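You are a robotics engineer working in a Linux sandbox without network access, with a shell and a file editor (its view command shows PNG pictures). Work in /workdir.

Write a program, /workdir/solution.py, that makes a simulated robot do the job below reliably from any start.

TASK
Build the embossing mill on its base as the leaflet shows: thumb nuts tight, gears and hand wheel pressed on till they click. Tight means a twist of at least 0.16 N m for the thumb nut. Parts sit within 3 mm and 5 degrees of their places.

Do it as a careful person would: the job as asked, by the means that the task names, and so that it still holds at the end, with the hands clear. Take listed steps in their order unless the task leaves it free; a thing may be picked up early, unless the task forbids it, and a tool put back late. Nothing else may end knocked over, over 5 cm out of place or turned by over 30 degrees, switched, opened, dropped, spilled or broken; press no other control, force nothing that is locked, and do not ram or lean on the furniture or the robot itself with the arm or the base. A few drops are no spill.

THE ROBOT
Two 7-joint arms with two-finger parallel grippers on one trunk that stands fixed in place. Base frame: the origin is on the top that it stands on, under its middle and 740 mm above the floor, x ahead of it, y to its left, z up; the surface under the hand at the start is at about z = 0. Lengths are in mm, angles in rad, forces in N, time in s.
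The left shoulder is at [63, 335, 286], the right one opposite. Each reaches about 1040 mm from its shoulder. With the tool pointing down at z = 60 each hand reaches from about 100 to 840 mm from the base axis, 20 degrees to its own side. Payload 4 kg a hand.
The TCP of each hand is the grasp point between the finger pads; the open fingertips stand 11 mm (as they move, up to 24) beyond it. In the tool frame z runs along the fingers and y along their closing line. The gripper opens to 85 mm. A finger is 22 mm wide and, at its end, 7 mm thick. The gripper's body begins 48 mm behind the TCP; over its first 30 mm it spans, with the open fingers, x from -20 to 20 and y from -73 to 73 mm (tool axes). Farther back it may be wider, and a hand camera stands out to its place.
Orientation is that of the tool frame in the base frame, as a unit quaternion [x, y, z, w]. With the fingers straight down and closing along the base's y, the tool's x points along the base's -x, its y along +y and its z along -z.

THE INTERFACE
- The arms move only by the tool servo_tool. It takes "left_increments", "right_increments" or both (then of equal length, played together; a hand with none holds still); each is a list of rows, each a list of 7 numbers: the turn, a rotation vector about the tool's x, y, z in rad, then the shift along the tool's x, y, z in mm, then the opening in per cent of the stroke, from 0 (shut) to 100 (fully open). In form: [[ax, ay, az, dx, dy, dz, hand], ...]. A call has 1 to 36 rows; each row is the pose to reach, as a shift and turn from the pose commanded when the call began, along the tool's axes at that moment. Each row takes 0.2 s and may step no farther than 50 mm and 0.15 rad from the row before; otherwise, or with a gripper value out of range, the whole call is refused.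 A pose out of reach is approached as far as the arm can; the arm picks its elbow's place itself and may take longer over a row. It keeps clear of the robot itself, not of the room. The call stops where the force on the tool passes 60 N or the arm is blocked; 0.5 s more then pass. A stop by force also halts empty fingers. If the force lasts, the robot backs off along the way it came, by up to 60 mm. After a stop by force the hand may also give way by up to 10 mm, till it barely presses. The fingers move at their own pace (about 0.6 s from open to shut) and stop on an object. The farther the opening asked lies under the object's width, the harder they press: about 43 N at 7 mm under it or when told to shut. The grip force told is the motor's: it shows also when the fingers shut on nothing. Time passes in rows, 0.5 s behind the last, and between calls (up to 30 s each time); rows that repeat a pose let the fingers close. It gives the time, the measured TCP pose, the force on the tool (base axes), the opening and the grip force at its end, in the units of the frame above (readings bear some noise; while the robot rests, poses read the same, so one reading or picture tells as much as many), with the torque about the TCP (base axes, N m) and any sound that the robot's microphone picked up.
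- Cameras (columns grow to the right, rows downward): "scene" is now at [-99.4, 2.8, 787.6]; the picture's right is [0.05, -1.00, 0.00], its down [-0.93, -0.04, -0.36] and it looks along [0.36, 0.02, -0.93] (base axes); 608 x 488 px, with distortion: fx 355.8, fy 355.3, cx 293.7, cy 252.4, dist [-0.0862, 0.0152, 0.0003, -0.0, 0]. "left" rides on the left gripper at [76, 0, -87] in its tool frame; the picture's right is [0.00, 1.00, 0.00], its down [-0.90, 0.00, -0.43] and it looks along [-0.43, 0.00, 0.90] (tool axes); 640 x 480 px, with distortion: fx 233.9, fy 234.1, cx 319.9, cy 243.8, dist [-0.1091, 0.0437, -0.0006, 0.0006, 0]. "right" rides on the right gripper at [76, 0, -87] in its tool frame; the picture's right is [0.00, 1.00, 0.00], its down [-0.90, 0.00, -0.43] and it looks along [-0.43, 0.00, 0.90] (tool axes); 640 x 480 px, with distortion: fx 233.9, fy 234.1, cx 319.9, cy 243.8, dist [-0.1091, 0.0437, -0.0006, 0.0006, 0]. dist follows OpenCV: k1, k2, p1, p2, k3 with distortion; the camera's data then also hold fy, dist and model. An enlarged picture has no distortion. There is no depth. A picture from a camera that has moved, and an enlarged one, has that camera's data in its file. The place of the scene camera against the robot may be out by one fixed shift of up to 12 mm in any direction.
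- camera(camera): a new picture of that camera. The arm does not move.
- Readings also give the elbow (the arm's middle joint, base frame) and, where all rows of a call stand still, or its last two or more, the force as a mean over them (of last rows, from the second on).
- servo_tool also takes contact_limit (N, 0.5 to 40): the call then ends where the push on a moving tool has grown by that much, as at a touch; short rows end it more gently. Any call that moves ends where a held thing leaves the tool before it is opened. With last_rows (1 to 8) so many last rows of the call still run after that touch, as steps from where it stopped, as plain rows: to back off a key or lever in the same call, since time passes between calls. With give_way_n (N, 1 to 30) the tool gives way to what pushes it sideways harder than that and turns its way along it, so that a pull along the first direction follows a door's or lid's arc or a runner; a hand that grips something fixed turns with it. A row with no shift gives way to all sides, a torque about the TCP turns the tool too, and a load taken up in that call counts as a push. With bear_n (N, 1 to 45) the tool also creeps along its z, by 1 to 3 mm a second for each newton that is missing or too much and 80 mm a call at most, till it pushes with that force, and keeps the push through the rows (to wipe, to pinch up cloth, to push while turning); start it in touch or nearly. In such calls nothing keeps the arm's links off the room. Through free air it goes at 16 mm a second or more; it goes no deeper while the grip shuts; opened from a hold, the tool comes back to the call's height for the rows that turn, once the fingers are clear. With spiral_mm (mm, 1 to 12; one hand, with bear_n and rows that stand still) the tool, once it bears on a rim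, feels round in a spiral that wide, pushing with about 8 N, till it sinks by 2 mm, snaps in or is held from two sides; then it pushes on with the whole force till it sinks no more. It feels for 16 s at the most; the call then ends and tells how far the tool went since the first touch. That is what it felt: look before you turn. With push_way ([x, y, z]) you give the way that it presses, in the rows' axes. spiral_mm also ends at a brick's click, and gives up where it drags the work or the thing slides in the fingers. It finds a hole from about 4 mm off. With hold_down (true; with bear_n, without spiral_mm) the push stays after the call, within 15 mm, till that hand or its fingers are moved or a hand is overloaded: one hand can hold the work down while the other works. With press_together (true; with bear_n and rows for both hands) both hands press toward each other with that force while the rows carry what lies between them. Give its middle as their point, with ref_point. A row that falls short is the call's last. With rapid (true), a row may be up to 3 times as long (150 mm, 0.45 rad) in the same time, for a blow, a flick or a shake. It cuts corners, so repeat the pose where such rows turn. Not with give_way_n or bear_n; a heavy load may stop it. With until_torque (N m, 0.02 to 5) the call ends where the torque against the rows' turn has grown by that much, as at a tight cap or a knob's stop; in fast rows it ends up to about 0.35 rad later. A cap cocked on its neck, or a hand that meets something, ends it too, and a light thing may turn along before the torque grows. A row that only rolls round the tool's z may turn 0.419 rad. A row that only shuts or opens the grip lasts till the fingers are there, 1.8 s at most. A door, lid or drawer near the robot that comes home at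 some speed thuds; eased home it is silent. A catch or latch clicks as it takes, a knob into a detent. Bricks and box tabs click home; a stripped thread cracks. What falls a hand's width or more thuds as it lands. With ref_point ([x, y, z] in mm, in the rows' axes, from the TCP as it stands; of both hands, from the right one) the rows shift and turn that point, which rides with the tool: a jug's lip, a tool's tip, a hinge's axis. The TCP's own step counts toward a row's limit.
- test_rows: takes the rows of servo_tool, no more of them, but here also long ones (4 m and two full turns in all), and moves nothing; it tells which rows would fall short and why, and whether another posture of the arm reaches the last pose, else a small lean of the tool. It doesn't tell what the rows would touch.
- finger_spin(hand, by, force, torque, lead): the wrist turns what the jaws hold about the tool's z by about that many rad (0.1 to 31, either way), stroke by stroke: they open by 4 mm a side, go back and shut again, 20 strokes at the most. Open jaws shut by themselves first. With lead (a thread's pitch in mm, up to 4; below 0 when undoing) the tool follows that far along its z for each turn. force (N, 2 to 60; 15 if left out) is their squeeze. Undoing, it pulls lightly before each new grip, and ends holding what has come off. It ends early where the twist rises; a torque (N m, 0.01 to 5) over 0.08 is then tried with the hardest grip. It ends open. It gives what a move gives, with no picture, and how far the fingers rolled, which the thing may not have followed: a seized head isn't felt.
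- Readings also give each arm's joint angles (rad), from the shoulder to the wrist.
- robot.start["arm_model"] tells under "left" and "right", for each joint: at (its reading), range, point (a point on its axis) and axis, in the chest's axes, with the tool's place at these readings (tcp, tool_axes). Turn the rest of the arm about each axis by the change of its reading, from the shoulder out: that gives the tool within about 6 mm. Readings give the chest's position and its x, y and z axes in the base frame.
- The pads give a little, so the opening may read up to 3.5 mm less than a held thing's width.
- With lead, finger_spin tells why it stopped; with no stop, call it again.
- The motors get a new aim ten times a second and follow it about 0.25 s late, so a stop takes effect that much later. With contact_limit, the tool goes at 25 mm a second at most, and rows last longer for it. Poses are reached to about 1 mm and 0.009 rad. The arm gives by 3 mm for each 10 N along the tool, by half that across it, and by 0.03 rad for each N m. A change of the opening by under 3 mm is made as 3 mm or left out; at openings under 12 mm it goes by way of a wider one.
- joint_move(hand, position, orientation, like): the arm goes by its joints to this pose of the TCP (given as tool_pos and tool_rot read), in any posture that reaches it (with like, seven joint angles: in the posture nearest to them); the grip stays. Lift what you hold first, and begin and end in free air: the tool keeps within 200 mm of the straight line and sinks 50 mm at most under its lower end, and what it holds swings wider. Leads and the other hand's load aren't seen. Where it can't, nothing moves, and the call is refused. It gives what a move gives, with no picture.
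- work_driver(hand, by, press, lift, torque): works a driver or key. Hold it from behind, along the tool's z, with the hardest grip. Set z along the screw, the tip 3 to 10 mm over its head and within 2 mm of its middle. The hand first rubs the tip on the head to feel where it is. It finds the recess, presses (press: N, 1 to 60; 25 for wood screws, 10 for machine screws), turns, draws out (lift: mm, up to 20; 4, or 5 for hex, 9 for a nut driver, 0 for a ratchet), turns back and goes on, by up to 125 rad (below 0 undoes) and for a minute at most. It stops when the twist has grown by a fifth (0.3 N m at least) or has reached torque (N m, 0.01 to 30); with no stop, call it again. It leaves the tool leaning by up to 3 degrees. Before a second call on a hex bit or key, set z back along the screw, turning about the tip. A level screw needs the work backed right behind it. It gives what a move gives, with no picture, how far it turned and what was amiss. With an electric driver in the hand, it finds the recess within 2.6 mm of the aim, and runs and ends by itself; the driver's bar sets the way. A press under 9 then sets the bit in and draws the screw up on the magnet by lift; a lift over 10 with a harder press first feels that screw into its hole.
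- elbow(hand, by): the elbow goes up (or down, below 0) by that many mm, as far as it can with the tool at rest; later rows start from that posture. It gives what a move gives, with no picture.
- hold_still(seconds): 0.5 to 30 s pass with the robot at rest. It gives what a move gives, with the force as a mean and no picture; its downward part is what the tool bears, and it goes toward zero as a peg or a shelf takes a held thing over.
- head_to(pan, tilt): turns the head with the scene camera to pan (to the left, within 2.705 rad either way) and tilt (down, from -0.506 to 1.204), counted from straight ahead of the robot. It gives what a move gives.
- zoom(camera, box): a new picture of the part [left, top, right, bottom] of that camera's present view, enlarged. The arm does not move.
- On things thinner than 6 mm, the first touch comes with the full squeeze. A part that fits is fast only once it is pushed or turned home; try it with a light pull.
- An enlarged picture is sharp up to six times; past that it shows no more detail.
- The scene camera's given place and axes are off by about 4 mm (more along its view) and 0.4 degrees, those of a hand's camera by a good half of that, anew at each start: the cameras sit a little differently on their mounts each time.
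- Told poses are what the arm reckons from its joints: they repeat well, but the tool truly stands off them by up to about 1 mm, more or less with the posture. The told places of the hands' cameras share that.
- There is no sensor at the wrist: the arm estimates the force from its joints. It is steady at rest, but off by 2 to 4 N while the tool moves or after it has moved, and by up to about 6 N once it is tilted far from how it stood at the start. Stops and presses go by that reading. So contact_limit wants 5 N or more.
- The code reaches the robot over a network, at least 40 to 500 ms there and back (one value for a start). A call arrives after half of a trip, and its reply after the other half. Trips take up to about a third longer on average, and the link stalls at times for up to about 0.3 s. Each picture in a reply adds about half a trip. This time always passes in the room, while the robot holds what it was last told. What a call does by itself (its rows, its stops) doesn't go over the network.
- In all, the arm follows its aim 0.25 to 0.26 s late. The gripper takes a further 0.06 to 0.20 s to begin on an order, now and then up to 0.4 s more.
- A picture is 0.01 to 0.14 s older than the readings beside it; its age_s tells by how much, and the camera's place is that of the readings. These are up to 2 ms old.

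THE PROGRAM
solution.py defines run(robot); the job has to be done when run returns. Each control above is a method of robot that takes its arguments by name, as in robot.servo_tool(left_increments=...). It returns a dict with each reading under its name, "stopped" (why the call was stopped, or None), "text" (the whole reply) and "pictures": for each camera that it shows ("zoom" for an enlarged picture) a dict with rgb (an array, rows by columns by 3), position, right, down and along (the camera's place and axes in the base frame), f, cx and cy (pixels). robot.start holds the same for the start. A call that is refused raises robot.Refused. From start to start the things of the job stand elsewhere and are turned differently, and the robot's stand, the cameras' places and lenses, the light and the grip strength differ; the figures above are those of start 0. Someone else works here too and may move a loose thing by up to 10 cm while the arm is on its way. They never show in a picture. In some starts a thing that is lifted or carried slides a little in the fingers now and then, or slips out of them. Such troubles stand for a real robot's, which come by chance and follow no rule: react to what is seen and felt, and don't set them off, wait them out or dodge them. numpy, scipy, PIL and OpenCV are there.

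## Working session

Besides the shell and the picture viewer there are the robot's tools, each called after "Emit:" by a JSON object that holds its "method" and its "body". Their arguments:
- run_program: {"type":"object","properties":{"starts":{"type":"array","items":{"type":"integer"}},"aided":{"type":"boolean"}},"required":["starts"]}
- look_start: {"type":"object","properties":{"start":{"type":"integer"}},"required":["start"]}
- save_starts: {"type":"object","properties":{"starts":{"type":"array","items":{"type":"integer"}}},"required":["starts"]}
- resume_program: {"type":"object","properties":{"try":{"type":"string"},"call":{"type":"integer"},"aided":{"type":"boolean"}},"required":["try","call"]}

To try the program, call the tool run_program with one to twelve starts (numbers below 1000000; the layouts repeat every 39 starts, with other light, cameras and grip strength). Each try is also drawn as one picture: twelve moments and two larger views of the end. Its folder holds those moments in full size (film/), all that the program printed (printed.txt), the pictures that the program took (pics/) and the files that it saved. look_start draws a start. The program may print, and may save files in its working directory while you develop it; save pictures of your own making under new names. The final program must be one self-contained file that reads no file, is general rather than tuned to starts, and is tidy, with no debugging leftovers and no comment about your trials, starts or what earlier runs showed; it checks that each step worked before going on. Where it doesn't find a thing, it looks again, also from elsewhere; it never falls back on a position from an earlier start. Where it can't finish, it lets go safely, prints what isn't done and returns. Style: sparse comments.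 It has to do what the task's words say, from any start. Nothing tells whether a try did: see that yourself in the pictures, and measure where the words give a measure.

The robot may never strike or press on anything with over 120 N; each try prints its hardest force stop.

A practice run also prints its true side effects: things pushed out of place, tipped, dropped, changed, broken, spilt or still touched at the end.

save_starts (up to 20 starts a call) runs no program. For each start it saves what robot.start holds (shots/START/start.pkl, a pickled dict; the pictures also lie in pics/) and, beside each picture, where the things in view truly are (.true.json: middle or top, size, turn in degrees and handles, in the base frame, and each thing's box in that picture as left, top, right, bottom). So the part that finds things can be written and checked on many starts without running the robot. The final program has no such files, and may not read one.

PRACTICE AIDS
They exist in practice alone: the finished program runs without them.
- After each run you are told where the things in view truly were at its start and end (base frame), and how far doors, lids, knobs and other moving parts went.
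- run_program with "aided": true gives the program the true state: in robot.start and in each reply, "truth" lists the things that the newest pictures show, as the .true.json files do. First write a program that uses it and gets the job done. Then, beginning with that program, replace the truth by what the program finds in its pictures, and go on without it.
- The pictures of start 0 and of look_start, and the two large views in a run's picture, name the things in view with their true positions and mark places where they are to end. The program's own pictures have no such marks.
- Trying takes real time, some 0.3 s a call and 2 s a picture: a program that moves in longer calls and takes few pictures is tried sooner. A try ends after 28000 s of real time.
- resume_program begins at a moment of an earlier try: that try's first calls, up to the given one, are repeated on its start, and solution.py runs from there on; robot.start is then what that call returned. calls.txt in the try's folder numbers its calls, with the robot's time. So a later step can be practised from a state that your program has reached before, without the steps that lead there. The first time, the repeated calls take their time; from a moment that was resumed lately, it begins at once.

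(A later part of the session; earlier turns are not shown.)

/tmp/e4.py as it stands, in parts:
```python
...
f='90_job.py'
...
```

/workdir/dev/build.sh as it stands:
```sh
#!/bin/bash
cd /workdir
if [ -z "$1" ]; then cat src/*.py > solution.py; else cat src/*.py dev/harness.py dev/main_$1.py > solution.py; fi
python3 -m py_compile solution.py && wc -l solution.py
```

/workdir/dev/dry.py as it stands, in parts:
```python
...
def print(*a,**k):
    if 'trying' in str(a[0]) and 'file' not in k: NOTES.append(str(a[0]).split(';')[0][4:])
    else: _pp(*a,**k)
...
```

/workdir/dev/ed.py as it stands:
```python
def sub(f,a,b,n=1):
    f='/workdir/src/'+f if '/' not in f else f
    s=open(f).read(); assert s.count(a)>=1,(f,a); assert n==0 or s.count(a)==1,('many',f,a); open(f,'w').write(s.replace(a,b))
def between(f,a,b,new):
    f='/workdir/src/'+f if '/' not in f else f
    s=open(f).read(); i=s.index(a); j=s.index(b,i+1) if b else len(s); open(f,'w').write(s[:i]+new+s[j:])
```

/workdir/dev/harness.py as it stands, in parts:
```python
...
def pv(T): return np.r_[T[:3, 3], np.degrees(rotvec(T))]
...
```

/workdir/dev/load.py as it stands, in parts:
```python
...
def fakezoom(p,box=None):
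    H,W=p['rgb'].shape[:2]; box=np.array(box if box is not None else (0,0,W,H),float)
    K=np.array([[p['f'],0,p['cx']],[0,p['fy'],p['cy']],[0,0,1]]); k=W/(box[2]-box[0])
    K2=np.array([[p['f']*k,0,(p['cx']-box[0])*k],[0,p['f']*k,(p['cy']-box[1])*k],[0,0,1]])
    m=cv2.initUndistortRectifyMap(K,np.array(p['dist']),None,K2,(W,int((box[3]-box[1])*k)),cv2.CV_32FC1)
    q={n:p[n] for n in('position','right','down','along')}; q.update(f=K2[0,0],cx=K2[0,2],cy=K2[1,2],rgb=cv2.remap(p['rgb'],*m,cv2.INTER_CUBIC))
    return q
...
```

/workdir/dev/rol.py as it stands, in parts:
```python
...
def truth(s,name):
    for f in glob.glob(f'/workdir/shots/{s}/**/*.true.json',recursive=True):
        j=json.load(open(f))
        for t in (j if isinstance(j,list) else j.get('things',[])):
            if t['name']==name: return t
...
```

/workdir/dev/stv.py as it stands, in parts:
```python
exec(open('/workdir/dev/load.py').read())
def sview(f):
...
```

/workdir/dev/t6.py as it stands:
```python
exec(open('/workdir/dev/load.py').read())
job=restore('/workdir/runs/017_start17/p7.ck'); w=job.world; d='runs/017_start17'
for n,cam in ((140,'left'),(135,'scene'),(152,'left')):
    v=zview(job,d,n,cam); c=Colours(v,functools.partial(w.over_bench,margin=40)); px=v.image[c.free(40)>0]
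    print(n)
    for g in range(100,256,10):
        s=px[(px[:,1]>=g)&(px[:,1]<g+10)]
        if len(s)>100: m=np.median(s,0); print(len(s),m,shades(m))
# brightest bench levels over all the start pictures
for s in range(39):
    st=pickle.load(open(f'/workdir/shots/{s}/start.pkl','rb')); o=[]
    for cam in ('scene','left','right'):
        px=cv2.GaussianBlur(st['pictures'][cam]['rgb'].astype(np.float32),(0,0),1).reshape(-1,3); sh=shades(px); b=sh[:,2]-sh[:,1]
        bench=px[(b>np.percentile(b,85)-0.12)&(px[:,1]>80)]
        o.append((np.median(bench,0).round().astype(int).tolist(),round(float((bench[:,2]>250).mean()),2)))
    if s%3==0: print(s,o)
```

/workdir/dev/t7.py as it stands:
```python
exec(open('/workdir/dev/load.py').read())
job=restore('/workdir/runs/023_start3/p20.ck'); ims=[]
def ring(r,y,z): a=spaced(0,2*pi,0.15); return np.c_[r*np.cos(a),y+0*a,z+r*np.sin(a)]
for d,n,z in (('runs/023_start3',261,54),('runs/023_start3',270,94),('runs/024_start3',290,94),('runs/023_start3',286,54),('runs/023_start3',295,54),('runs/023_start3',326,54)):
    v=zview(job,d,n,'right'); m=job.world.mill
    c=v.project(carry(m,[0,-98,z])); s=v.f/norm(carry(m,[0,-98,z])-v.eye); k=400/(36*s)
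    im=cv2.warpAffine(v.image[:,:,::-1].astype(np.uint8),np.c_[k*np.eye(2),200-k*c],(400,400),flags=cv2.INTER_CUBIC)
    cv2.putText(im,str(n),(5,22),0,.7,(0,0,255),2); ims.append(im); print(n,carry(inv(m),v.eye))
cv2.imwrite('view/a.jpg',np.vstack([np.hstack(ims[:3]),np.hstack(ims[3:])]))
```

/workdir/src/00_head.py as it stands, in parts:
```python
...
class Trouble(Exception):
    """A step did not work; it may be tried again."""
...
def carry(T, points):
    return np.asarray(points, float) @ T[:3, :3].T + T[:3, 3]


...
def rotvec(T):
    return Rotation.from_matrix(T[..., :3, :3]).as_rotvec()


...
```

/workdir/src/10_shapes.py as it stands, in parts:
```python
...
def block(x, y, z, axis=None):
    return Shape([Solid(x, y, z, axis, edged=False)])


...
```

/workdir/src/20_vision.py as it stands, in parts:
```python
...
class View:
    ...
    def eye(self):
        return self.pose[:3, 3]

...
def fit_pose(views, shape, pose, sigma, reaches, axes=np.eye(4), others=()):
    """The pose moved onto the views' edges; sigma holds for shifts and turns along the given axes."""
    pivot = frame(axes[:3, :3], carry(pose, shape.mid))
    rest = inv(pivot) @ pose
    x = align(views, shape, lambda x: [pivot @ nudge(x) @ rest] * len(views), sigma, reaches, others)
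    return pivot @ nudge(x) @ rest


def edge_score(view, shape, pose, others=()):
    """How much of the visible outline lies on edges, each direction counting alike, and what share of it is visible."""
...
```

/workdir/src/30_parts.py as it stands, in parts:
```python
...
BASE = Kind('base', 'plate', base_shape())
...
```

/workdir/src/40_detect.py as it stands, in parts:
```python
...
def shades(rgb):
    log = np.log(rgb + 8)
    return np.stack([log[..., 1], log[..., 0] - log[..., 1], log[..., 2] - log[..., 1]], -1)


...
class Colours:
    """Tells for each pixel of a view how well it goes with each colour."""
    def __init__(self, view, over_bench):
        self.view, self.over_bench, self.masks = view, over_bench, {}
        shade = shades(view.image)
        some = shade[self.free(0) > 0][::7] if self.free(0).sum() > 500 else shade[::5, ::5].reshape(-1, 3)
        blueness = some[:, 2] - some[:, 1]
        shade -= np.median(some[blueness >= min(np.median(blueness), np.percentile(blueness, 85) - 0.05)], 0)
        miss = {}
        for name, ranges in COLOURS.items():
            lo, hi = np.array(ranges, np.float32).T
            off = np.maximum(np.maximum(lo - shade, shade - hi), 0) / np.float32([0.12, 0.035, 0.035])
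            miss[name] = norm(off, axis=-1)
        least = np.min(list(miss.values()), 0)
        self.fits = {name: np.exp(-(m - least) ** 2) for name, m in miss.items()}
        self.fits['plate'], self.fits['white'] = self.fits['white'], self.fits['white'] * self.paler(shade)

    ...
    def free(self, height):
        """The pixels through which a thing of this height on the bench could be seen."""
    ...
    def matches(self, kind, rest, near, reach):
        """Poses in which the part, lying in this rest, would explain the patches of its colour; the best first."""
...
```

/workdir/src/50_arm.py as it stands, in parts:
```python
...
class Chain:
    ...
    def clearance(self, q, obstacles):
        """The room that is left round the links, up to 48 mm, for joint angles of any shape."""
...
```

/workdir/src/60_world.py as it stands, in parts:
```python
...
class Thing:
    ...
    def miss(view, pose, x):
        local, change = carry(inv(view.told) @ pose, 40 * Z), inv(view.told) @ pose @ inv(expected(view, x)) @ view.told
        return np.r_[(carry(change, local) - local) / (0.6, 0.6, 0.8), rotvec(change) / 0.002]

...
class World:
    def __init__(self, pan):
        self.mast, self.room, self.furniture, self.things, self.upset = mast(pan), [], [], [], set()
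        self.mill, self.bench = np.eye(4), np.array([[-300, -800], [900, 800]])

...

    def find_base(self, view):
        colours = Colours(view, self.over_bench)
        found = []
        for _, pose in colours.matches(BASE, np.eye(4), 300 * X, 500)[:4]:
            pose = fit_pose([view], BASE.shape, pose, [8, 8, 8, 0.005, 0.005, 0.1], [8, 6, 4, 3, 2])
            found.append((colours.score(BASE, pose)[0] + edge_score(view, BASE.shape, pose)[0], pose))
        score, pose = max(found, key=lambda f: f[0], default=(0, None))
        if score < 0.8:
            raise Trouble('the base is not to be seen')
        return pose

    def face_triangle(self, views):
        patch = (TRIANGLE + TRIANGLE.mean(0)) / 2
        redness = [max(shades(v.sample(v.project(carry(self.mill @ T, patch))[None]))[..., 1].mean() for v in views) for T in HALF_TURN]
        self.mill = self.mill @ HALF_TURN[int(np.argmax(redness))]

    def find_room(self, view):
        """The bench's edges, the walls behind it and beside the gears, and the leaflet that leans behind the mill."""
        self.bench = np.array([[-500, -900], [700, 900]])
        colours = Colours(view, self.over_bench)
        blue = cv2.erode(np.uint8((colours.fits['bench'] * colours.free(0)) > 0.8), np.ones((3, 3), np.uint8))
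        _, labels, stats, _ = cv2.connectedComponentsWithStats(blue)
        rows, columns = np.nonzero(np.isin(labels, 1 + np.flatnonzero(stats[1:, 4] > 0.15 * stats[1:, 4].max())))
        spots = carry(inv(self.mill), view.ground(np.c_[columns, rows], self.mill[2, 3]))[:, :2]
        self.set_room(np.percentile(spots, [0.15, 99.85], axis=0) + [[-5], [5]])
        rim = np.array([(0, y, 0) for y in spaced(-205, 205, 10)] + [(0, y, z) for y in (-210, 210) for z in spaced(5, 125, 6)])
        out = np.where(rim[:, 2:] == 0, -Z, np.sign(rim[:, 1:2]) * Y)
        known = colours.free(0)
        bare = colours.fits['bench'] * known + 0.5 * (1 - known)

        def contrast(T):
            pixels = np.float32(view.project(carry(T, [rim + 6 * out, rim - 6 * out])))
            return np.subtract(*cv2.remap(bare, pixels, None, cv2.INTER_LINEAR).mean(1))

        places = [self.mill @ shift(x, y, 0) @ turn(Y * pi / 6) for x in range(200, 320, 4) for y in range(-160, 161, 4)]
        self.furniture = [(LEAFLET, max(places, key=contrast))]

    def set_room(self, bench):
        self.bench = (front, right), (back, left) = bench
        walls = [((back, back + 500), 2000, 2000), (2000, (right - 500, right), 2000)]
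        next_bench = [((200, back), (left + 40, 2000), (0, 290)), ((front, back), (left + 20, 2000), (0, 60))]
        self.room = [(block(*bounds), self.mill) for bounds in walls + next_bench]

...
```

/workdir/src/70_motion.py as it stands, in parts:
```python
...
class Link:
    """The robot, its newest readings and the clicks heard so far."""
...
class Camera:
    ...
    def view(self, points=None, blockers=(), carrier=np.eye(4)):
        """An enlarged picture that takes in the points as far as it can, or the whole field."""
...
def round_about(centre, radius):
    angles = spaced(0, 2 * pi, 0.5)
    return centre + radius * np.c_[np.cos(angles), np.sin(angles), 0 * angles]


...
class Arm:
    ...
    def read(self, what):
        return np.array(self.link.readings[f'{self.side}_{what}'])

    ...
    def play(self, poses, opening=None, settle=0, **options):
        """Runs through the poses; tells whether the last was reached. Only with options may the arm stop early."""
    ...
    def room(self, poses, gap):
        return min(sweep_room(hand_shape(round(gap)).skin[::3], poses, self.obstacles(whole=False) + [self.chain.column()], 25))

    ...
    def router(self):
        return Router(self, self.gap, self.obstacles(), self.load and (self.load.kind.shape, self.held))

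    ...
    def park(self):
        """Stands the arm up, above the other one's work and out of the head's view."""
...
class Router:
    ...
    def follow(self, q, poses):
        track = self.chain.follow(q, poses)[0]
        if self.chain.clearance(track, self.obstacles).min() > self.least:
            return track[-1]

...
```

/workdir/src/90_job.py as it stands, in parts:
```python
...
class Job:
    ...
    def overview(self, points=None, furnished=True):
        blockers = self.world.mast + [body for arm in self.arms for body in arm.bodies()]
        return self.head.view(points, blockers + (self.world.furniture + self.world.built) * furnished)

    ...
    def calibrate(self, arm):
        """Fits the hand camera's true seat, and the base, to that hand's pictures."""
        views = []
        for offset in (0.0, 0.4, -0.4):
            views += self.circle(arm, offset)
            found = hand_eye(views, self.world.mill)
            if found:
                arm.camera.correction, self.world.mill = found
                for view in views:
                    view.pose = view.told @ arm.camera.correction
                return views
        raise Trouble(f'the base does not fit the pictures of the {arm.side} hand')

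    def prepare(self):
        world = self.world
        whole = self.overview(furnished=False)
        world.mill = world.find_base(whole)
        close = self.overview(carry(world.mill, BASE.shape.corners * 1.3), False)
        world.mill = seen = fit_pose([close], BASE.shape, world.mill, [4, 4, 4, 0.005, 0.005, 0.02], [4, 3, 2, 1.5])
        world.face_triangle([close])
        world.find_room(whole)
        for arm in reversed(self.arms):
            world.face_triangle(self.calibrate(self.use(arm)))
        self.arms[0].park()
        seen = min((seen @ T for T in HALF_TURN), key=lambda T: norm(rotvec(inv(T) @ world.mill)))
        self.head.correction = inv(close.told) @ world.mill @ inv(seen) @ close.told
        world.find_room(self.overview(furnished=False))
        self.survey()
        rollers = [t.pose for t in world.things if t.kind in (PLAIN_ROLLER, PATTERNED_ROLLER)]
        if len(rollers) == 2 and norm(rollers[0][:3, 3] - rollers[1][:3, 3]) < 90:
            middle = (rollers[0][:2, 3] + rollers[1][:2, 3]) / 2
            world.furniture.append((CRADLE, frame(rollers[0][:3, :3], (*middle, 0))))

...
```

```bash
cd /workdir; cat > /tmp/e.py <<'E'
exec(open('dev/ed.py').read())
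sub('60_world.py',"self.mill, self.bench = np.eye(4), np.array([[-300, -800], [900, 800]])","self.mill, self.bench = np.eye(4), np.array([[0, -420], [580, 420]])")
between('60_world.py',"    def find_base(self, view):","    def face_triangle",'''    def base_shown(self, view):
        colours = Colours(view, self.over_bench)
        found = []
        for _, pose in colours.matches(BASE, np.eye(4), 300 * X, 500)[:4]:
            pose = fit_pose([view], BASE.shape, pose, [8, 8, 8, 0.005, 0.005, 0.1], [8, 6, 4, 3, 2])
            found.append((colours.score(BASE, pose)[0] + 2 * edge_score(view, BASE.shape, pose)[0], pose))
        score, pose = max(found, key=lambda f: f[0], default=(0, None))
        return pose if score > 1.6 else None

''')
sub('60_world.py','''        colours = Colours(view, self.over_bench)
        blue = cv2.erode(np.uint8((colours.fits['bench'] * colours.free(0)) > 0.8), np.ones((3, 3), np.uint8))
''','''        known = Colours(view, self.over_bench).free(0)
        bare = Colours(view, functools.partial(self.over_bench, margin=330)).fits['bench'] * known
        blue = cv2.erode(np.uint8(bare > 0.8), np.ones((3, 3), np.uint8))
''')
sub('60_world.py','''        known = colours.free(0)
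        bare = colours.fits['bench'] * known + 0.5 * (1 - known)
''','''        bare += 0.5 * (1 - known)
''')
sub('40_detect.py','''        least = np.min(list(miss.values()), 0)
''','''        for name in ('white', 'grey', 'steel'):
            # Where the picture is clipped, the pale colours look alike.
            miss[name] *= np.clip((250 - view.image.min(-1)) / 12, 0, 1)
        least = np.min(list(miss.values()), 0)
''')
sub('90_job.py','''    def prepare(self):
        world = self.world
        whole = self.overview(furnished=False)
        world.mill = world.find_base(whole)
''','''    def find_base(self):
        """The base as the head or else a hand sees it."""
        for look, points in itertools.product([self.overview] + [arm.look for arm in self.arms], (round_about(300 * X, 330), None)):
            pose = self.world.base_shown(look(points, False))
            if pose is not None:
                return pose
        raise Trouble('the base is not to be seen')

    def prepare(self):
        world = self.world
        world.mill = self.find_base()
''')
sub('90_job.py',"        world.find_room(whole)\n","        world.find_room(self.overview(furnished=False))\n")
E
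python3 /tmp/e.py; cat > /tmp/fb.py <<'E'
exec(open('/workdir/dev/load.py').read())
import os
G=float(sys.argv[1])
class FR:
    class Refused(Exception): pass
    def __init__(s,n):
        s.start=pickle.load(open(f'/workdir/shots/{n}/start.pkl','rb'))
    def zoom(s,camera,box):
        p=fakezoom(s.start['pictures'][camera],box)
        if G:
            im=s.start['pictures'][camera]['rgb'].astype(float).reshape(-1,3); sh=shades(im); b=sh[:,2]-sh[:,1]; m=(b>np.percentile(b,90)-0.04)&(im[:,1]>80)
            p['rgb']=np.uint8(np.clip(p['rgb']*(G/np.median(im[m,1])),0,255))
        return {'pictures':{'zoom':p},'text':''}
Link.__call__=_call
for n in sorted(map(int,os.listdir('/workdir/shots')))[::int(sys.argv[2])]:
    job=Job(FR(n)); w=job.world; out=[]
    for look, points in itertools.product([job.overview] + [arm.look for arm in job.arms], (round_about(300 * X, 330), None)):
        v=look(points,False); c=Colours(v,w.over_bench); found=[]
        for s0, pose in c.matches(BASE, np.eye(4), 300 * X, 500)[:4]:
            pose = fit_pose([v], BASE.shape, pose, [8, 8, 8, 0.005, 0.005, 0.1], [8, 6, 4, 3, 2])
            found.append((round(float(c.score(BASE, pose)[0]+2*edge_score(v, BASE.shape, pose)[0]),1), *pose[:2,3].round().astype(int).tolist()))
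        found.sort(reverse=True)
        out.append(str(found[0] if found else '-')+(f'/{found[1][0]}' if len(found)>1 else ''))
    w.mill=job.find_base(); close=job.overview(carry(w.mill, BASE.shape.corners * 1.3), False); w.mill=fit_pose([close], BASE.shape, w.mill, [4, 4, 4, 0.005, 0.005, 0.02], [4, 3, 2, 1.5]); w.face_triangle([close]); w.find_room(job.overview(furnished=False))
    print(n,*out,w.bench.ravel().round(),carry(inv(w.mill),w.furniture[0][1][:3,3])[:2].round(),round(np.degrees(rotvec(w.mill)[2])),flush=True)
E
(OMP_NUM_THREADS=1 python3 /tmp/fb.py 0 2 > /tmp/o1 2>&1 & OMP_NUM_THREADS=1 python3 /tmp/fb.py 205 2 > /tmp/o2 2>&1; wait); cut -c1-200 /tmp/o1; echo; cut -c1-200 /tmp/o2
```

```text
0 (2.2, 278, -127)/1.1 (2.6, 279, -127)/1.1 (2.3, 270, -139)/1.1 (2.4, 270, -139)/1.0 (2.3, 270, -139)/1.2 (2.4, 270, -139)/1.3 [-350. -599.  451.  606.] [240.  64.] 45
2 (2.0, 303, -188) (2.3, 304, -189)/0.8 (1.1, 332, -190) (1.2, 332, -190)/0.8 (2.3, 298, -191) (2.5, 298, -191) [-350. -599.  447.  599.] [252.  -4.] 0
4 (2.2, 293, 17)/1.4 (2.3, 293, 17)/1.4 (2.1, 299, 6)/1.0 (1.7, 296, 5)/1.4 (2.2, 298, 12)/1.5 (2.3, 298, 12)/1.3 [-351. -596.  447.  602.] [256.   0.] 0
6 (2.2, 290, -188) (2.3, 291, -189)/0.7 (1.0, 578, 477)/0.8 (1.0, 575, 477)/0.8 (1.3, 290, -194) (1.5, 290, -193) [-351. -597.  449.  604.] [260.  12.] 0
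8 (2.3, 302, 117)/1.5 (2.4, 302, 117)/1.3 (1.3, 293, 113) (1.7, 293, 110) (2.1, 296, 109)/1.3 (2.4, 296, 109)/0.5 [-505. -600.  449.  598.] [256.  -8.] 0
10 (2.2, 307, 116) (2.3, 307, 116) (2.1, 296, 111)/1.3 (2.3, 296, 111)/1.2 (1.3, 294, 100)/1.1 (1.4, 294, 101)/1.2 [-353. -601.  453.  603.] [256.   0.] 0
12 (2.2, 309, 115) (2.3, 309, 115)/1.4 (2.2, 300, 107) (2.4, 300, 107) (2.1, 303, 108)/0.6 (2.3, 303, 108)/0.6 [-351. -601.  450.  595.] [252.  -0.] 0
14 (2.1, 299, 105)/1.4 (2.3, 300, 105) (0.9, 349, 121) (1.1, 349, 121) (2.0, 301, 108)/0.6 (1.7, 297, 107)/0.6 [-350. -598.  445.  597.] [252.  -0.] -1
16 (2.0, 294, -89) (2.3, 296, -90) (1.5, 300, -93)/0.3 (1.7, 300, -93) (1.4, 296, -97) (1.7, 297, -96) [-350. -593.  453.  603.] [260.   4.] 0
18 (2.0, 292, -187) (2.2, 293, -188) (0.6, 307, -172) (1.1, 301, -183)/0.9 (1.3, 294, -197)/0.5 (1.5, 294, -196)/1.1 [-351. -596.  449.  606.] [256.   0.] 0
20 (2.1, 291, 118)/1.3 (2.3, 292, 118)/1.4 (2.3, 293, 107)/1.4 (2.5, 293, 107)/1.2 (1.4, 624, -19)/1.4 (1.6, 292, 112)/1.2 [-350. -599.  439.  593.] [252. -12.] 0
22 (2.1, 300, 119)/1.5 (2.3, 300, 119) - - (2.3, 298, 114) (2.4, 298, 113) [-354. -602.  450.  598.] [256.  -4.] 0
24 (2.2, 285, 108)/1.3 (2.3, 286, 108)/1.3 (1.3, 299, 113) (1.5, 299, 113) (1.2, 291, 108)/0.6 (1.4, 292, 107)/0.5 [-351. -601.  448.  473.] [256. -32.] 0
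26 (2.2, 248, 73)/1.2 (2.4, 248, 72)/1.4 (1.3, 251, 70)/1.0 (1.5, 251, 69) (1.4, 243, 58)/1.1 (1.6, 243, 58)/1.1 [-412. -600.  446.  596.] [256.   0.] 1
28 (2.3, 293, 100) (2.4, 293, 100) (1.5, 299, 120) (1.7, 299, 120) (1.0, 292, 99)/0.9 (1.2, 292, 100)/0.9 [-352. -602.  449.  596.] [252.   0.] 0
30 (1.9, 300, -195) (2.2, 301, -196)/1.1 (2.0, 296, -193) (1.4, 296, -185)/0.9 (1.3, 293, -195)/0.5 (1.5, 293, -194)/1.0 [-350. -595.  450.  603.] [256. -20.] 0
32 (2.1, 303, -1) (2.2, 304, -1) (2.1, 300, 10)/1.1 (2.4, 300, 10)/0.5 (1.3, 297, 7)/0.7 (1.6, 297, 11)/1.2 [-350. -602.  451.  595.] [252.  -0.] 0
34 (2.1, 296, -91)/1.3 (2.3, 297, -92) (1.4, 295, -89)/1.0 (1.6, 295, -88) (2.2, 299, -94) (2.4, 299, -94) [-352. -596.  448.  600.] [248. -16.] 0
36 (2.2, 295, -1) (2.4, 295, -1)/1.1 (1.4, 303, 12) (1.6, 304, 13) (1.4, 292, 8) (1.6, 292, 8) [-353. -602.  447.  601.] [252.  -0.] 0
38 (2.3, 299, 155) (2.4, 299, 155) (1.3, 302, 161) (1.5, 302, 162) (2.1, 296, 158)/0.9 (1.6, 296, 153)/1.0 [-352. -603.  450.  592.] [252.   0.] 0
55 (2.1, 307, -83) (2.3, 308, -83)/0.7 (2.1, 299, -90) (1.8, 301, -90)/1.1 (1.5, 296, -90)/0.6 (1.7, 296, -89)/1.3 [-352. -596.  453.  603.] [260.   4.] 1
101 (2.1, 294, 8) (2.4, 295, 8) (1.3, 300, 5) (1.6, 299, 4) (1.3, 295, 8) (1.5, 295, 8) [-351. -602.  447.  596.] [252.   0.] 0
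103 (2.1, 248, 49)/1.3 (2.3, 248, 49)/1.2 (1.3, 250, 66)/1.2 (1.7, 250, 66)/1.0 (2.0, 248, 59)/1.3 (1.6, 245, 60)/1.1 [-350. -603.  446.  593.] [248.   8.] 0
105 (2.1, 310, 18) (2.3, 310, 18)/1.5 (2.3, 298, 10)/0.4 (2.5, 299, 10)/1.3 (1.5, 297, 12)/0.4 (1.8, 297, 11)/1.0 [-352. -594.  451.  605.] [252.  -4.] 0
107 (2.2, 289, 103)/1.6 (2.4, 289, 103)/1.3 (2.0, 301, 110) (2.3, 301, 110)/1.2 (1.3, 625, -11)/1.2 (2.3, 292, 109)/1.0 [-352. -602.  445.  598.] [256.   0.] 0
109 (2.1, 290, -83)/1.4 (2.4, 291, -83)/1.4 (2.4, 299, -86)/1.0 (1.8, 298, -83)/0.8 (2.2, 298, -92) (2.4, 298, -92)/1.1 [-351. -598.  446.  600.] [252.   0.] 0
111 (2.1, 240, 157)/1.4 (2.3, 241, 158)/1.2 (1.3, 245, 161)/1.1 (2.3, 247, 159) (1.3, 576, 41)/1.3 (1.3, 242, 154)/1.0 [-348. -602.  448.  592.] [252.   0.] 0
113 (2.1, 293, -85)/1.4 (2.3, 294, -85)/0.4 (2.3, 299, -90)/1.0 (2.5, 299, -90)/-0.0 (1.4, 298, -97) (1.7, 298, -97) [-352. -597.  450.  600.] [252.  -4.] 0
115 (2.3, 306, 154) (2.4, 307, 154)/1.7 (1.3, 292, 161) (1.6, 293, 162)/1.1 (2.0, 299, 158)/1.6 (1.6, 295, 157)/1.3 [-351. -601.  448.  599.] [252.  -0.] 0
117 (2.2, 268, -138)/1.1 (2.6, 269, -139)/1.1 (2.0, 278, -141)/0.9 (2.3, 278, -141)/0.9 (2.3, 271, -133)/1.2 (1.7, 268, -130)/1.2 [-348. -597.  448.  603.] [240.  64.] 45

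0 (2.0, 277, -127)/1.1 (2.4, 277, -126)/1.1 (1.3, 267, -137)/1.2 (1.7, 267, -135)/1.0 (1.0, 518, 303)/1.0 (1.2, 360, 208)/1.0 [-346. -597.  450.  452.] [240.  64.] 45
2 (2.0, 302, -188)/0.7 (2.3, 303, -189)/0.9 (1.1, 336, -185)/1.0 (1.3, 333, -189)/1.1 (1.0, 559, 300)/0.8 (1.0, 309, -180)/0.8 [-349. -598.  446.  596.] [252.  -4.] 0
4 (1.9, 291, 17)/0.9 (2.1, 291, 17)/1.4 (1.3, 296, 4)/0.7 (1.6, 296, 5)/0.8 (0.8, 547, 348)/0.8 (0.9, 339, 363)/0.8 [-349. -594.  442.  270.] [252.   0.] 0
6 (2.2, 289, -188)/0.7 (2.4, 290, -189)/0.7 (0.9, 417, 303)/0.8 (0.9, 418, 305)/0.8 (1.3, 291, -193) (1.5, 291, -193)/0.3 [-351. -596.  448.  598.] [260.  12.] 0
8 (2.1, 300, 117)/1.4 (2.3, 301, 117)/1.2 (1.5, 293, 108)/0.1 (1.7, 293, 110)/0.3 (1.0, 565, 313)/0.9 (0.9, 303, 87)/0.7 [-348. -599.  448.  330.] [256.  -8.] 0
10 (1.7, 305, 115)/1.0 (1.9, 305, 115)/1.0 (1.9, 296, 112)/1.0 (1.4, 292, 112)/0.6 (0.8, 469, 341)/0.8 (0.9, 456, 345)/0.9 [-351. -598.  446.  244.] [252.   0.] 0
12 (1.8, 306, 115)/0.9 (2.0, 307, 114)/0.8 (1.4, 298, 109)/0.5 (1.6, 297, 110)/1.1 (0.9, 509, 311)/0.9 (0.7, 512, 321)/0.7 [-349. -597.  444.  185.] [252.  -0.] 0
14 (1.7, 297, 104)/0.8 (2.0, 299, 105)/1.0 (1.0, 350, 121) (1.1, 349, 121) (1.1, 527, 346)/0.9 (1.0, 303, 103)/0.9 [-347. -594.  440.  225.] [248.  -0.] -1
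16 (2.0, 292, -89)/1.0 (2.3, 296, -90)/1.4 (1.5, 300, -92)/0.9 (1.7, 300, -92)/0.9 (1.2, 296, -98)/1.0 (1.4, 295, -98)/1.0 [-349. -591.  451.  538.] [256.   4.] 0
18 (2.1, 292, -187)/0.8 (2.4, 293, -188)/0.7 (2.0, 298, -192)/0.8 (2.3, 298, -192)/0.9 (1.0, 294, -193)/0.9 (1.3, 294, -190)/0.9 [-351. -597.  449.  559.] [256.   0.] 0
20 (2.0, 290, 118)/1.2 (2.3, 291, 118)/1.3 (2.2, 293, 108)/0.9 (2.4, 293, 108)/0.9 (1.1, 294, 104)/0.9 (1.3, 292, 110)/1.1 [-349. -598.  439.  492.] [248. -12.] 0
22 (2.0, 298, 118) (2.3, 300, 118) - - (2.2, 298, 113) (1.5, 300, 115) [-351. -600.  449.  556.] [256.   0.] 0
24 (1.5, 297, 108)/1.0 (1.9, 284, 108)/1.4 (1.4, 300, 113) (1.5, 301, 115)/0.6 (1.0, 536, 328)/0.6 (0.9, 330, 418)/0.6 [-349. -596.  442.  213.] [256. -32.] 0
26 (2.1, 246, 72)/1.2 (2.4, 247, 72)/1.5 (1.3, 252, 71)/1.2 (1.6, 251, 66) (1.4, 244, 57)/1.0 (1.6, 244, 58)/0.8 [-419. -600.  444.  371.] [256.   0.] 1
28 (2.0, 291, 100)/0.9 (2.3, 291, 100)/0.9 (1.5, 299, 120) (1.6, 299, 120)/0.0 (1.0, 292, 99)/0.9 (1.2, 292, 100)/0.9 [-350. -599.  447.  551.] [256.   0.] 0
30 (2.0, 299, -195)/0.8 (2.2, 301, -196)/0.6 (1.8, 297, -192)/0.6 (2.1, 297, -193)/0.8 (1.1, 293, -195)/1.0 (1.4, 293, -194)/1.0 [-350. -595.  449.  574.] [256. -20.] 0
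32 (1.8, 300, 0)/0.8 (2.2, 302, -1)/0.9 (2.0, 300, 11)/0.8 (2.2, 300, 11)/1.0 (1.2, 626, -94)/1.0 (1.1, 553, 210)/1.1 [-349. -599.  447.  523.] [252.   0.] 0
34 (2.0, 295, -91)/1.4 (2.3, 297, -92)/1.3 (1.4, 295, -89)/1.0 (1.6, 295, -88)/0.9 (2.1, 299, -94)/0.8 (2.3, 299, -94)/0.9 [-350. -595.  447.  554.] [248. -16.] 0
36 (2.0, 293, 0) (2.4, 295, -1)/1.2 (1.5, 303, 12) (1.6, 303, 12)/0.8 (1.3, 295, 4)/1.2 (1.5, 295, 4)/0.9 [-353. -601.  447.  596.] [252.   0.] 0
38 (2.0, 297, 154)/0.9 (2.2, 297, 154)/0.8 (1.3, 302, 162) (1.5, 302, 163) (0.9, 624, 392)/0.8 (0.7, 403, 398)/0.7 [-350. -600.  446.  142.] [252.   0.] 1
55 (1.9, 304, -82)/1.0 (2.2, 310, -84)/1.3 (1.5, 296, -88)/1.1 (1.7, 296, -88)/0.7 (1.0, 586, 323)/0.9 (1.1, 302, -96)/0.9 [-348. -592.  448.  551.] [256.   8.] 1
101 (2.1, 293, 8)/0.8 (2.3, 294, 8)/1.0 (1.3, 300, 6)/0.5 (1.6, 300, 5)/0.6 (1.3, 631, -104)/1.1 (1.3, 295, 8)/0.9 [-350. -601.  448.  562.] [252.   0.] 0
103 (1.9, 246, 49)/1.2 (1.8, 250, 47)/1.1 (1.4, 251, 67)/1.1 (1.7, 251, 67)/1.0 (1.2, 573, -56)/0.9 (1.2, 246, 58)/1.0 [-347. -603.  448.  242.] [248.  12.] 0
105 (1.8, 307, 19)/0.9 (2.2, 308, 18)/1.1 (2.0, 298, 11)/0.9 (2.3, 299, 11)/0.6 (0.8, 475, 368)/0.8 (1.0, 431, 421)/0.8 [-351. -592.  438.  290.] [252.  -4.] 0
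107 (2.1, 288, 103)/1.4 (2.3, 289, 103)/1.2 (1.9, 301, 111)/0.9 (2.3, 301, 111)/0.9 (0.8, 464, 355)/0.8 (1.6, 292, 109)/0.7 [-350. -601.  445.  300.] [252.   0.] 0
109 (1.4, 291, -79)/1.2 (2.2, 290, -83)/1.4 (2.3, 299, -86)/1.0 (2.4, 299, -86)/0.8 (1.5, 297, -92)/0.9 (1.8, 297, -92)/0.9 [-349. -596.  444.  523.] [252.  -0.] 0
111 (1.6, 237, 157)/1.2 (1.9, 239, 157)/1.0 (1.4, 246, 160)/1.1 (2.2, 247, 160) (1.0, 573, 56)/0.9 (0.9, 230, 146)/0.8 [-345. -598.  445.  128.] [252.   0.] 0
113 (2.0, 291, -84)/0.6 (2.3, 293, -85)/0.8 (2.0, 299, -89)/1.0 (2.4, 299, -89)/0.9 (0.8, 295, -91)/0.7 (1.2, 295, -90)/0.8 [-351. -595.  449.  529.] [248.   0.] 0
115 (2.0, 305, 154)/0.9 (2.2, 306, 154)/1.4 (0.8, 310, 140)/0.7 (0.9, 305, 141)/0.8 (0.9, 440, 372)/0.8 (1.1, 272, 362)/0.9 [-349. -599.  446.  234.] [252.   0.] 0
117 (2.0, 264, -137)/1.0 (2.5, 269, -139)/1.1 (1.9, 278, -139)/0.9 (1.6, 275, -138)/0.9 (1.1, 534, 326)/0.9 (1.1, 364, 221)/1.0 [-344. -594.  446.  476.] [240.  64.] 45
```

```bash
cd /workdir; cat > /tmp/e.py <<'E'
exec(open('dev/ed.py').read())
sub('60_world.py',"return pose if score > 1.6 else None","return pose if score > 1.7 else None")
sub('90_job.py',"(round_about(300 * X, 330), None)):","(None, round_about(300 * X, 330))):")
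sub('60_world.py','''        self.set_room(np.percentile(spots, [0.15, 99.85], axis=0) + [[-5], [5]])
''','''        (front, right), (back, left) = np.percentile(spots, [0.15, 99.85], axis=0) + [[-5], [5]]
        # Glare can bleach the end that no wall shades.
        self.set_room(np.array([[front, right], [back, max(left, -right - 10)]]))
''')
E
python3 /tmp/e.py; cat >> /tmp/fb2.py <<'E'
w.mill=job.find_base(); w.face_triangle([v]); w.find_room(v); print(pv(w.mill), w.bench, carry(inv(w.mill),w.furniture[0][1][:3,3]))
E
OMP_NUM_THREADS=1 python3 /tmp/fb2.py; grep -h "] mill" runs/030*/log.txt runs/029*/log.txt | cut -c1-140
```

```text
(0.89, 0.91, 0.69, array([305.,   7.,   1.]), -180)
(0.33, 0.73, 0.24, array([ 34., 499.,   4.]), -180)
(0.28, 0.59, 0.45, array([644., 153.,   3.]), 103)
(0.28, 0.32, 0.21, array([243., 352.,   5.]), 151)
[ 5.29 -0.12  0.1 ] 190.8455 [254.16 254.16 254.16] [ 0.28  0.12 -0.1 ] 1.0 [180.01 204.01 226.01] [ 0.06 -0.   -0.  ]
[305.38   7.43   1.47  -0.    -0.18   0.25] [[-350.88 -597.88]
 [ 446.08  587.88]] [252.   0.   0.]
[28 59s r156] mill [298.61 109.64  -0.    -0.     0.     0.  ] bench [-348.24 -598.76  453.11  603.84] corr [array([ 2.57,  0.94,  0.69, -0.
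[28 61s r230] mill [297.67 109.48   0.05   0.02  -0.01   0.19] bench [-348.46 -598.69  451.09  599.63] corr [array([ 0.77,  0.71, -2.15, -0.
[28 66s r245] mill [248.06  60.91   0.06  -0.03   0.02   0.15] bench [-349.29 -600.35  451.79  601.66] corr [array([ 1.25, -0.78, -4.04, -0.
[29 66s r249] mill [297.45 109.4    0.01  -0.03   0.01   0.1 ] bench [-349.74 -598.85  451.66  601.38] corr [array([ 2.95, -0.25, -2.55, -0.
[29 65s r230] mill [ 296.88 -189.4     0.07   -0.03    0.03    0.12] bench [-349.56 -598.91  452.08  604.35] corr [array([ 1.44, -2.26, -0.2
[28 62s r225] mill [ 296.93 -189.87    0.04   -0.01    0.03   -0.04] bench [-349.97 -599.12  452.12  605.28] corr [array([-1.82,  0.68,  0.6
[28 60s r235] mill [248.8  -38.45   0.04   0.02   0.     0.13] bench [-348.66 -599.38  453.79  602.71] corr [array([-0.6 ,  1.09, -1.33, -0.
[28 61s r236] mill [297.57 110.97   0.01   0.     0.04   0.08] bench [-349.9  -597.57  449.82  601.09] corr [array([-0.46, -1.42, -2.87, -0.
[28 62s r247] mill [ 298.47 -189.57    0.03   -0.01    0.04    0.08] bench [-349.25 -599.53  452.63  604.72] corr [array([-1.33,  0.95, -5.1
[30 73s r254] mill [247.32 161.04   0.08  -0.02   0.06  -0.11] bench [-349.01 -600.69  452.46  602.19] corr [array([-2.26, -0.65,  3.46,  0.[ WARN:0@2.231] global loadsave.cpp:1063 imwrite_ Unsupported depth image for selected encoder is fallbacked to CV_8U.
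```

```bash
cd /workdir; cat /tmp/t6.py /tmp/t7.py; head -c 1500 runs/030_start55/calls.txt; dev/l 030_start55 0 30 | head -40; cat dev/main_exp.py; cat dev/exp.py | head -40
```

```text
exec(open('/workdir/dev/load.py').read())
st=pickle.load(open('/workdir/shots/55/start.pkl','rb')); _ROBOT[0].start=st; job=Job(_ROBOT[0]); w=job.world; d='runs/030_start55'
v=zview(job,d,1,'scene',False); w.mill=w.find_base(v); c=zview(job,d,2,'scene',False); w.mill=fit_pose([c],BASE.shape,w.mill,[4,4,4,.005,.005,.02],[4,3,2,1.5]); w.face_triangle([c]); w.find_room(v)
print(pv(w.mill),w.bench,pv(w.furniture[0][1]))
zview(job,d,11,'right'); L,R=job.arms; print(R.q,L.q)
r=R.router(); print('lifts',[(c,pv(p)) for c,p in r.lifts(R.tool)],r.least)
inward=1
for bearing,lean in itertools.product((0,.5,-.5),(-.1,.1)):
    q=np.r_[bearing*R.chain.sign[0],lean,0,.9,0,1.2,np.clip(R.q[6],-2.2,2.2)]; t=time.time()
    try: rows=r.rows(R.chain.fk(q)[0][0],()); print(len(rows))
    except Trouble as e: print(e,time.time()-t, len(r.landings(R.chain.fk(q)[0][0],())))
exec(open('/tmp/t6.py').read().split("zview(job,d,11")[0])
L,R=job.arms
for a,b in ((5,7),(7,9),(9,11)):
    zview(job,d,b,'right'); q1=R.q; goal=R.tool
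    zview(job,d,a,'right'); q0=R.q
    rows=R.router().rows(goal,()); tr=R.chain.follow(q0,rows)[0]
    fine=[between(A,B,t) for A,B in zip([R.tool]+rows,rows) for t in (.25,.5,.75,1)]; tf=R.chain.follow(q0,fine)[0]
    print(len(rows),'q0',q0,'\n pred',tr[-1],'\n fine',tf[-1],'\n real',q1,'clear',R.chain.clearance(np.array([tr[-1],tf[-1],q1]),R.obstacles()), 'minq5',np.abs(tr[:,5]).min())
print(R.chain.lo,R.chain.hi)
1 0.1 s zoom
2 3.2 s zoom
3 7.2 s servo_tool
4 9.9 s servo_tool
5 10.1 s zoom
6 13.6 s servo_tool
7 13.8 s zoom
8 17.6 s servo_tool
9 17.7 s zoom
10 21.5 s servo_tool
11 21.6 s zoom
3 sv left 15 {} [524.4, 328.6, 794.4] gap 85.2 F [0.6, -0.7, -0.6]  
4 sv right 10 {} [301.7, -82.9, 278.8] gap 85.2 F [-0.9, 0.0, 0.8]  
6 sv right 14 {} [308.5, -144.6, 210.0] gap 85.2 F [0.1, 1.0, 2.1]  
8 sv right 15 {} [341.8, -86.4, 236.8] gap 85.2 F [-0.4, 1.2, 1.1]  
10 sv right 15 {} [304.0, -47.4, 207.5] gap 85.2 F [-0.3, -0.8, 0.3]  
11 Traceback (most recent call last):
 File "solution.py", line 2266, in run
 job = Job(robot); job.prepare(); save(job, 'prepared')
 ~~~~~~~~~~~^^
 File "solution.py", line 1833, in prepare
 world.face_triangle(self.calibrate(self.use(arm)))
 ~~~~~~~~~~~~~~^^^^^^^^^^^^^^^
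 File "solution.py", line 1822, in calibrate
 raise Trouble(f'the base does not fit the pictures of the {arm.side} hand')
<run_path>.Trouble: the base does not fit the pictures of the left hand

def run(robot):
    _ROBOT[0] = robot
    try:
        exec(open('/workdir/dev/exp.py').read(), globals())
    except Exception:
        log(traceback.format_exc()); _print('EXC')
_CMD.update(step=0, cfg={}, drops=0); job = Job(_ROBOT[0]); job.prepare(); save(job, 'prepared')
rng = np.random.default_rng(int(abs(job.world.mill[1, 3]) * 1000) + os.getpid())
upto = [0, 1, 2, 4, 5, 0, 1, 7][rng.integers(8)]; n = 0
for kind, seats in STEPS:
    for k in seats:
        n += 1
        if n <= upto: log('=====', n, kind.name); _CMD.update(cap=_N[0] + 100, step=n, cfg={}, drops=0); job.fit(kind, job.open_seats(seats))
_CMD.update(cap=1e9, step=0, cfg={}, drops=0)
W = job.world; t0 = time.time()
kinds = [k for k, s in STEPS if W.known(k)]
order = sorted(kinds, key=lambda k: rng.random() - 0.35 * (k in (FEED_TABLE, WHITE_BEARING, BLACK_BEARING, PLAIN_ROLLER)))
Job.search = lambda *a: (_ for _ in ()).throw(Trouble('no search'))
for i, kind in enumerate(order[:7]):
    if time.time() - t0 > 1500: break
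    try:
        log('=====', 'drop', kind.name); W.upset = set()
        plan, seat = job.approach(kind, dict(STEPS)[kind]); job.take(plan); arm = plan.arm; thing = plan.thing
        others = [t for t in W.loose if t is not thing and 150 < t.middle[0] < 480 and abs(t.middle[1]) < 450]
        tgt = carry(W.mill, (rng.uniform(-85, 85), rng.uniform(-95, 95), 0)) if i in (1, 4) or not others else others[rng.integers(len(others))].middle + rng.normal(0, 10, 3)
        goal = shift((tgt - thing.middle) * (1, 1, 0)) @ arm.tool
        for h in range(40, 260, 15):
            g = shift(0, 0, h) @ goal
            if sweep_room(arm.router().body, [g], arm.obstacles(), 30)[0] > 18: break
        arm.travel(g); place = thing.middle * (1, 1, 0) + 25 * Z
        arm.load = None; arm.grip(min(arm.gap + 16, 85)); W.forget(thing); arm.straight(shift(0, 0, 60) @ arm.tool, settle=2)
        arm = job.peer(place)
        if arm is None: continue
        P = arm.tool; ns = []
        job.inspect(arm, place, 170); wn = _N[0]
        for r, a in [(0, 0)] + [(25, a) for a in (0, 120, 240)] + [(45, a) for a in (60, 180, 300)]:
            if r: arm.straight(shift(r * np.cos(np.radians(a)), r * np.sin(np.radians(a)), 0) @ P, settle=2)
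            arm.look(round_about(place, 170)); ns.append(_N[0])
        truth = [t for t in (lambda x: x['things'] if isinstance(x, dict) else x)(job.link.readings.get('truth', [])) if kind.name in str(t.get('name'))]
        _P(open(f's{i}.ck', 'wb')).dump((W, kind.name, place, arm.side, ns, truth, wn)); log('STEREO', i, kind.name, place, ns, [(t['centre'], t['tilt']) for t in truth])
        for t in W.known(kind): W.forget(t) if norm((t.middle - place)[:2]) < 120 else None
    except (Trouble, Hopeless) as e:
        log('PRINT', 'skip', e)
        for a in job.arms:
            if a.load: t = a.load; a.load = None; a.grip(85); W.forget(t)
```

```bash
cd /workdir; OMP_NUM_THREADS=1 python3 /tmp/t7.py 2>&1 | tail -16; cp dev/exp.py dev/exp_029.py; cat > dev/exp.py <<'E'
job = Job(_ROBOT[0]); W = job.world; W.mill = job.find_base()
close = job.overview(carry(W.mill, BASE.shape.corners * 1.3), False); W.face_triangle([close]); W.find_room(job.overview(furnished=False))
L, R = job.arms; R.park(); rng = np.random.default_rng(os.getpid()); data = []; t0 = time.time()
W.room.append((block(3000, 3000, (-100, 130)), np.eye(4)))
while time.time() - t0 < 330:
    r = L.router(); r.least = min(30, r.chain.clearance(L.q, r.obstacles) - 2)
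    for _ in range(3000):
        q = np.clip(L.q + rng.normal(0, 0.7, 7), L.chain.lo + 0.08, L.chain.hi - 0.08)
        if rng.random() < 0.3: q[5] = np.sign(q[5]) * 1.95
        if rng.random() < 0.2: q[3] = 2.42
        if abs(q[1]) > 1.4 or q[3] < 0.6: continue
        leg = r.leg(L.tool, L.q, q)
        if leg and len(leg) < 30 and r.follow(L.q, leg) is not None: break
    else: break
    n = rng.choice([2, 4, 8])
    for i in range(0, len(leg), n):
        q0, T0, s0 = L.q, L.tool, L.link.readings['time_s']
        if L.router().follow(L.q, leg[i:i + n]) is None: break
        L.play(leg[i:i + n], settle=1, rapid=False); data.append((q0, T0, leg[i:i + n], L.q, L.tool, L.link.readings['time_s'] - s0, L.link.readings['text']))
    pickle.dump((L.chain.__dict__, data), open('data.pkl', 'wb'))
E
dev/build.sh exp
```

```text
Traceback (most recent call last):
  File "/tmp/t7.py", line 1, in <module>
    exec(open('/tmp/t6.py').read().split("zview(job,d,11")[0])
    ~~~~^^^^^^^^^^^^^^^^^^^^^^^^^^^^^^^^^^^^^^^^^^^^^^^^^^^^^^
  File "<string>", line 3, in <module>
AttributeError: 'World' object has no attribute 'find_base'
2275 solution.py
```

Emit:
{"method": "run_program", "body": {"starts": [0,2]}}

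```text
start 0: the program ran to its end; ended at 481 s after 317 calls; force stops 0; side effects: none; picture: runs/032_start0/film.png
truly, at the start (base frame, mm): side cheek middle [375.0, -274.0, 20.0], turned -43.0 degrees; side cheek middle [155.0, 246.0, 20.0], turned 115.0 degrees; white bearing middle [68.0, -146.0, 20.0], turned 89.0 degrees; white bearing middle [-133.0, 101.0, 20.0], turned 152.0 degrees; black bearing middle [47.0, 138.0, 9.0], turned -31.0 degrees; black bearing middle [-68.0, -124.0, 9.0], turned -124.0 degrees; pressure pad middle [133.0, -14.0, 4.0], turned 80.0 degrees; pressure pad middle [-77.0, 157.0, 4.0], turned 51.0 degrees; feed table middle [244.0, 367.0, 28.0], turned 92.0 degrees; feed table middle [241.0, 96.0, 28.0], turned 118.0 degrees; plain roller middle [387.0, -80.0, 22.0], turned -121.0 degrees; patterned roller middle [422.0, -17.0, 22.0], turned -122.0 degrees; top bridge middle [553.0, -221.0, 16.0], turned 42.0 degrees; thumb nut middle [285.0, -370.0, 9.0], turned 45.0 degrees; thumb nut middle [167.0, -171.0, 9.0], turned 89.0 degrees; thumb nut middle [233.0, -258.0, 9.0], turned -68.0 degrees
truly, at the end (base frame, mm): side cheek middle [375.0, -274.0, 20.0], turned -43.0 degrees; side cheek middle [155.0, 246.0, 20.0], turned 115.0 degrees; white bearing middle [68.0, -146.0, 20.0], turned 89.0 degrees; white bearing middle [-133.0, 101.0, 20.0], turned 152.0 degrees; black bearing middle [47.0, 138.0, 9.0], turned -31.0 degrees; black bearing middle [-68.0, -124.0, 9.0], turned -124.0 degrees; pressure pad middle [133.0, -14.0, 4.0], turned 80.0 degrees; pressure pad middle [-77.0, 157.0, 4.0], turned 51.0 degrees; feed table middle [244.0, 367.0, 28.0], turned 92.0 degrees; feed table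 middle [241.0, 96.0, 28.0], turned 118.0 degrees; plain roller middle [387.0, -80.0, 22.0], turned -121.0 degrees; patterned roller middle [422.0, -17.0, 22.0], turned -122.0 degrees; top bridge middle [553.0, -221.0, 16.0], turned 42.0 degrees; thumb nut middle [285.0, -370.0, 9.0], turned 45.0 degrees; thumb nut middle [167.0, -171.0, 9.0], turned 89.0 degrees; thumb nut middle [233.0, -258.0, 9.0], turned -68.0 degrees

start 2: the program ran to its end; ended at 504 s after 336 calls; force stops 0; side effects: none; picture: runs/032_start2/film.png
truly, at the start (base frame, mm): side cheek middle [448.0, 270.0, 20.0], turned -179.0 degrees; side cheek middle [267.0, -37.0, 20.0], turned 106.0 degrees; white bearing middle [193.0, 248.0, 20.0], turned -45.0 degrees; white bearing middle [100.0, 140.0, 20.0], turned -43.0 degrees; black bearing middle [114.0, 30.0, 9.0], turned 2.0 degrees; black bearing middle [224.0, 39.0, 9.0], turned -56.0 degrees; pressure pad middle [304.0, 238.0, 4.0], turned 68.0 degrees; pressure pad middle [223.0, 144.0, 4.0], turned -51.0 degrees; feed table middle [500.0, 50.0, 28.0], turned -89.0 degrees; feed table middle [390.0, -2.0, 28.0], turned 179.0 degrees; plain roller middle [415.0, -223.0, 22.0], turned -166.0 degrees; patterned roller middle [485.0, -203.0, 22.0], turned -167.0 degrees; top bridge middle [555.0, -558.0, 16.0], turned 135.0 degrees; thumb nut middle [243.0, -307.0, 9.0], turned -1.0 degrees; thumb nut middle [264.0, -360.0, 9.0], turned -170.0 degrees; thumb nut middle [326.0, -352.0, 9.0], turned 17.0 degrees
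truly, at the end (base frame, mm): side cheek middle [448.0, 270.0, 20.0], turned -179.0 degrees; side cheek middle [267.0, -37.0, 20.0], turned 106.0 degrees; white bearing middle [193.0, 248.0, 20.0], turned -45.0 degrees; white bearing middle [100.0, 140.0, 20.0], turned -43.0 degrees; black bearing middle [114.0, 30.0, 9.0], turned 2.0 degrees; black bearing middle [224.0, 39.0, 9.0], turned -56.0 degrees; pressure pad middle [304.0, 238.0, 4.0], turned 68.0 degrees; pressure pad middle [223.0, 144.0, 4.0], turned -51.0 degrees; feed table middle [500.0, 50.0, 28.0], turned -89.0 degrees; feed table middle [390.0, -2.0, 28.0], turned 179.0 degrees; plain roller middle [415.0, -223.0, 22.0], turned -166.0 degrees; patterned roller middle [485.0, -203.0, 22.0], turned -167.0 degrees; top bridge middle [555.0, -558.0, 16.0], turned 135.0 degrees; thumb nut middle [243.0, -307.0, 9.0], turned -1.0 degrees; thumb nut middle [264.0, -360.0, 9.0], turned -170.0 degrees; thumb nut middle [326.0, -352.0, 9.0], turned 17.0 degrees
```

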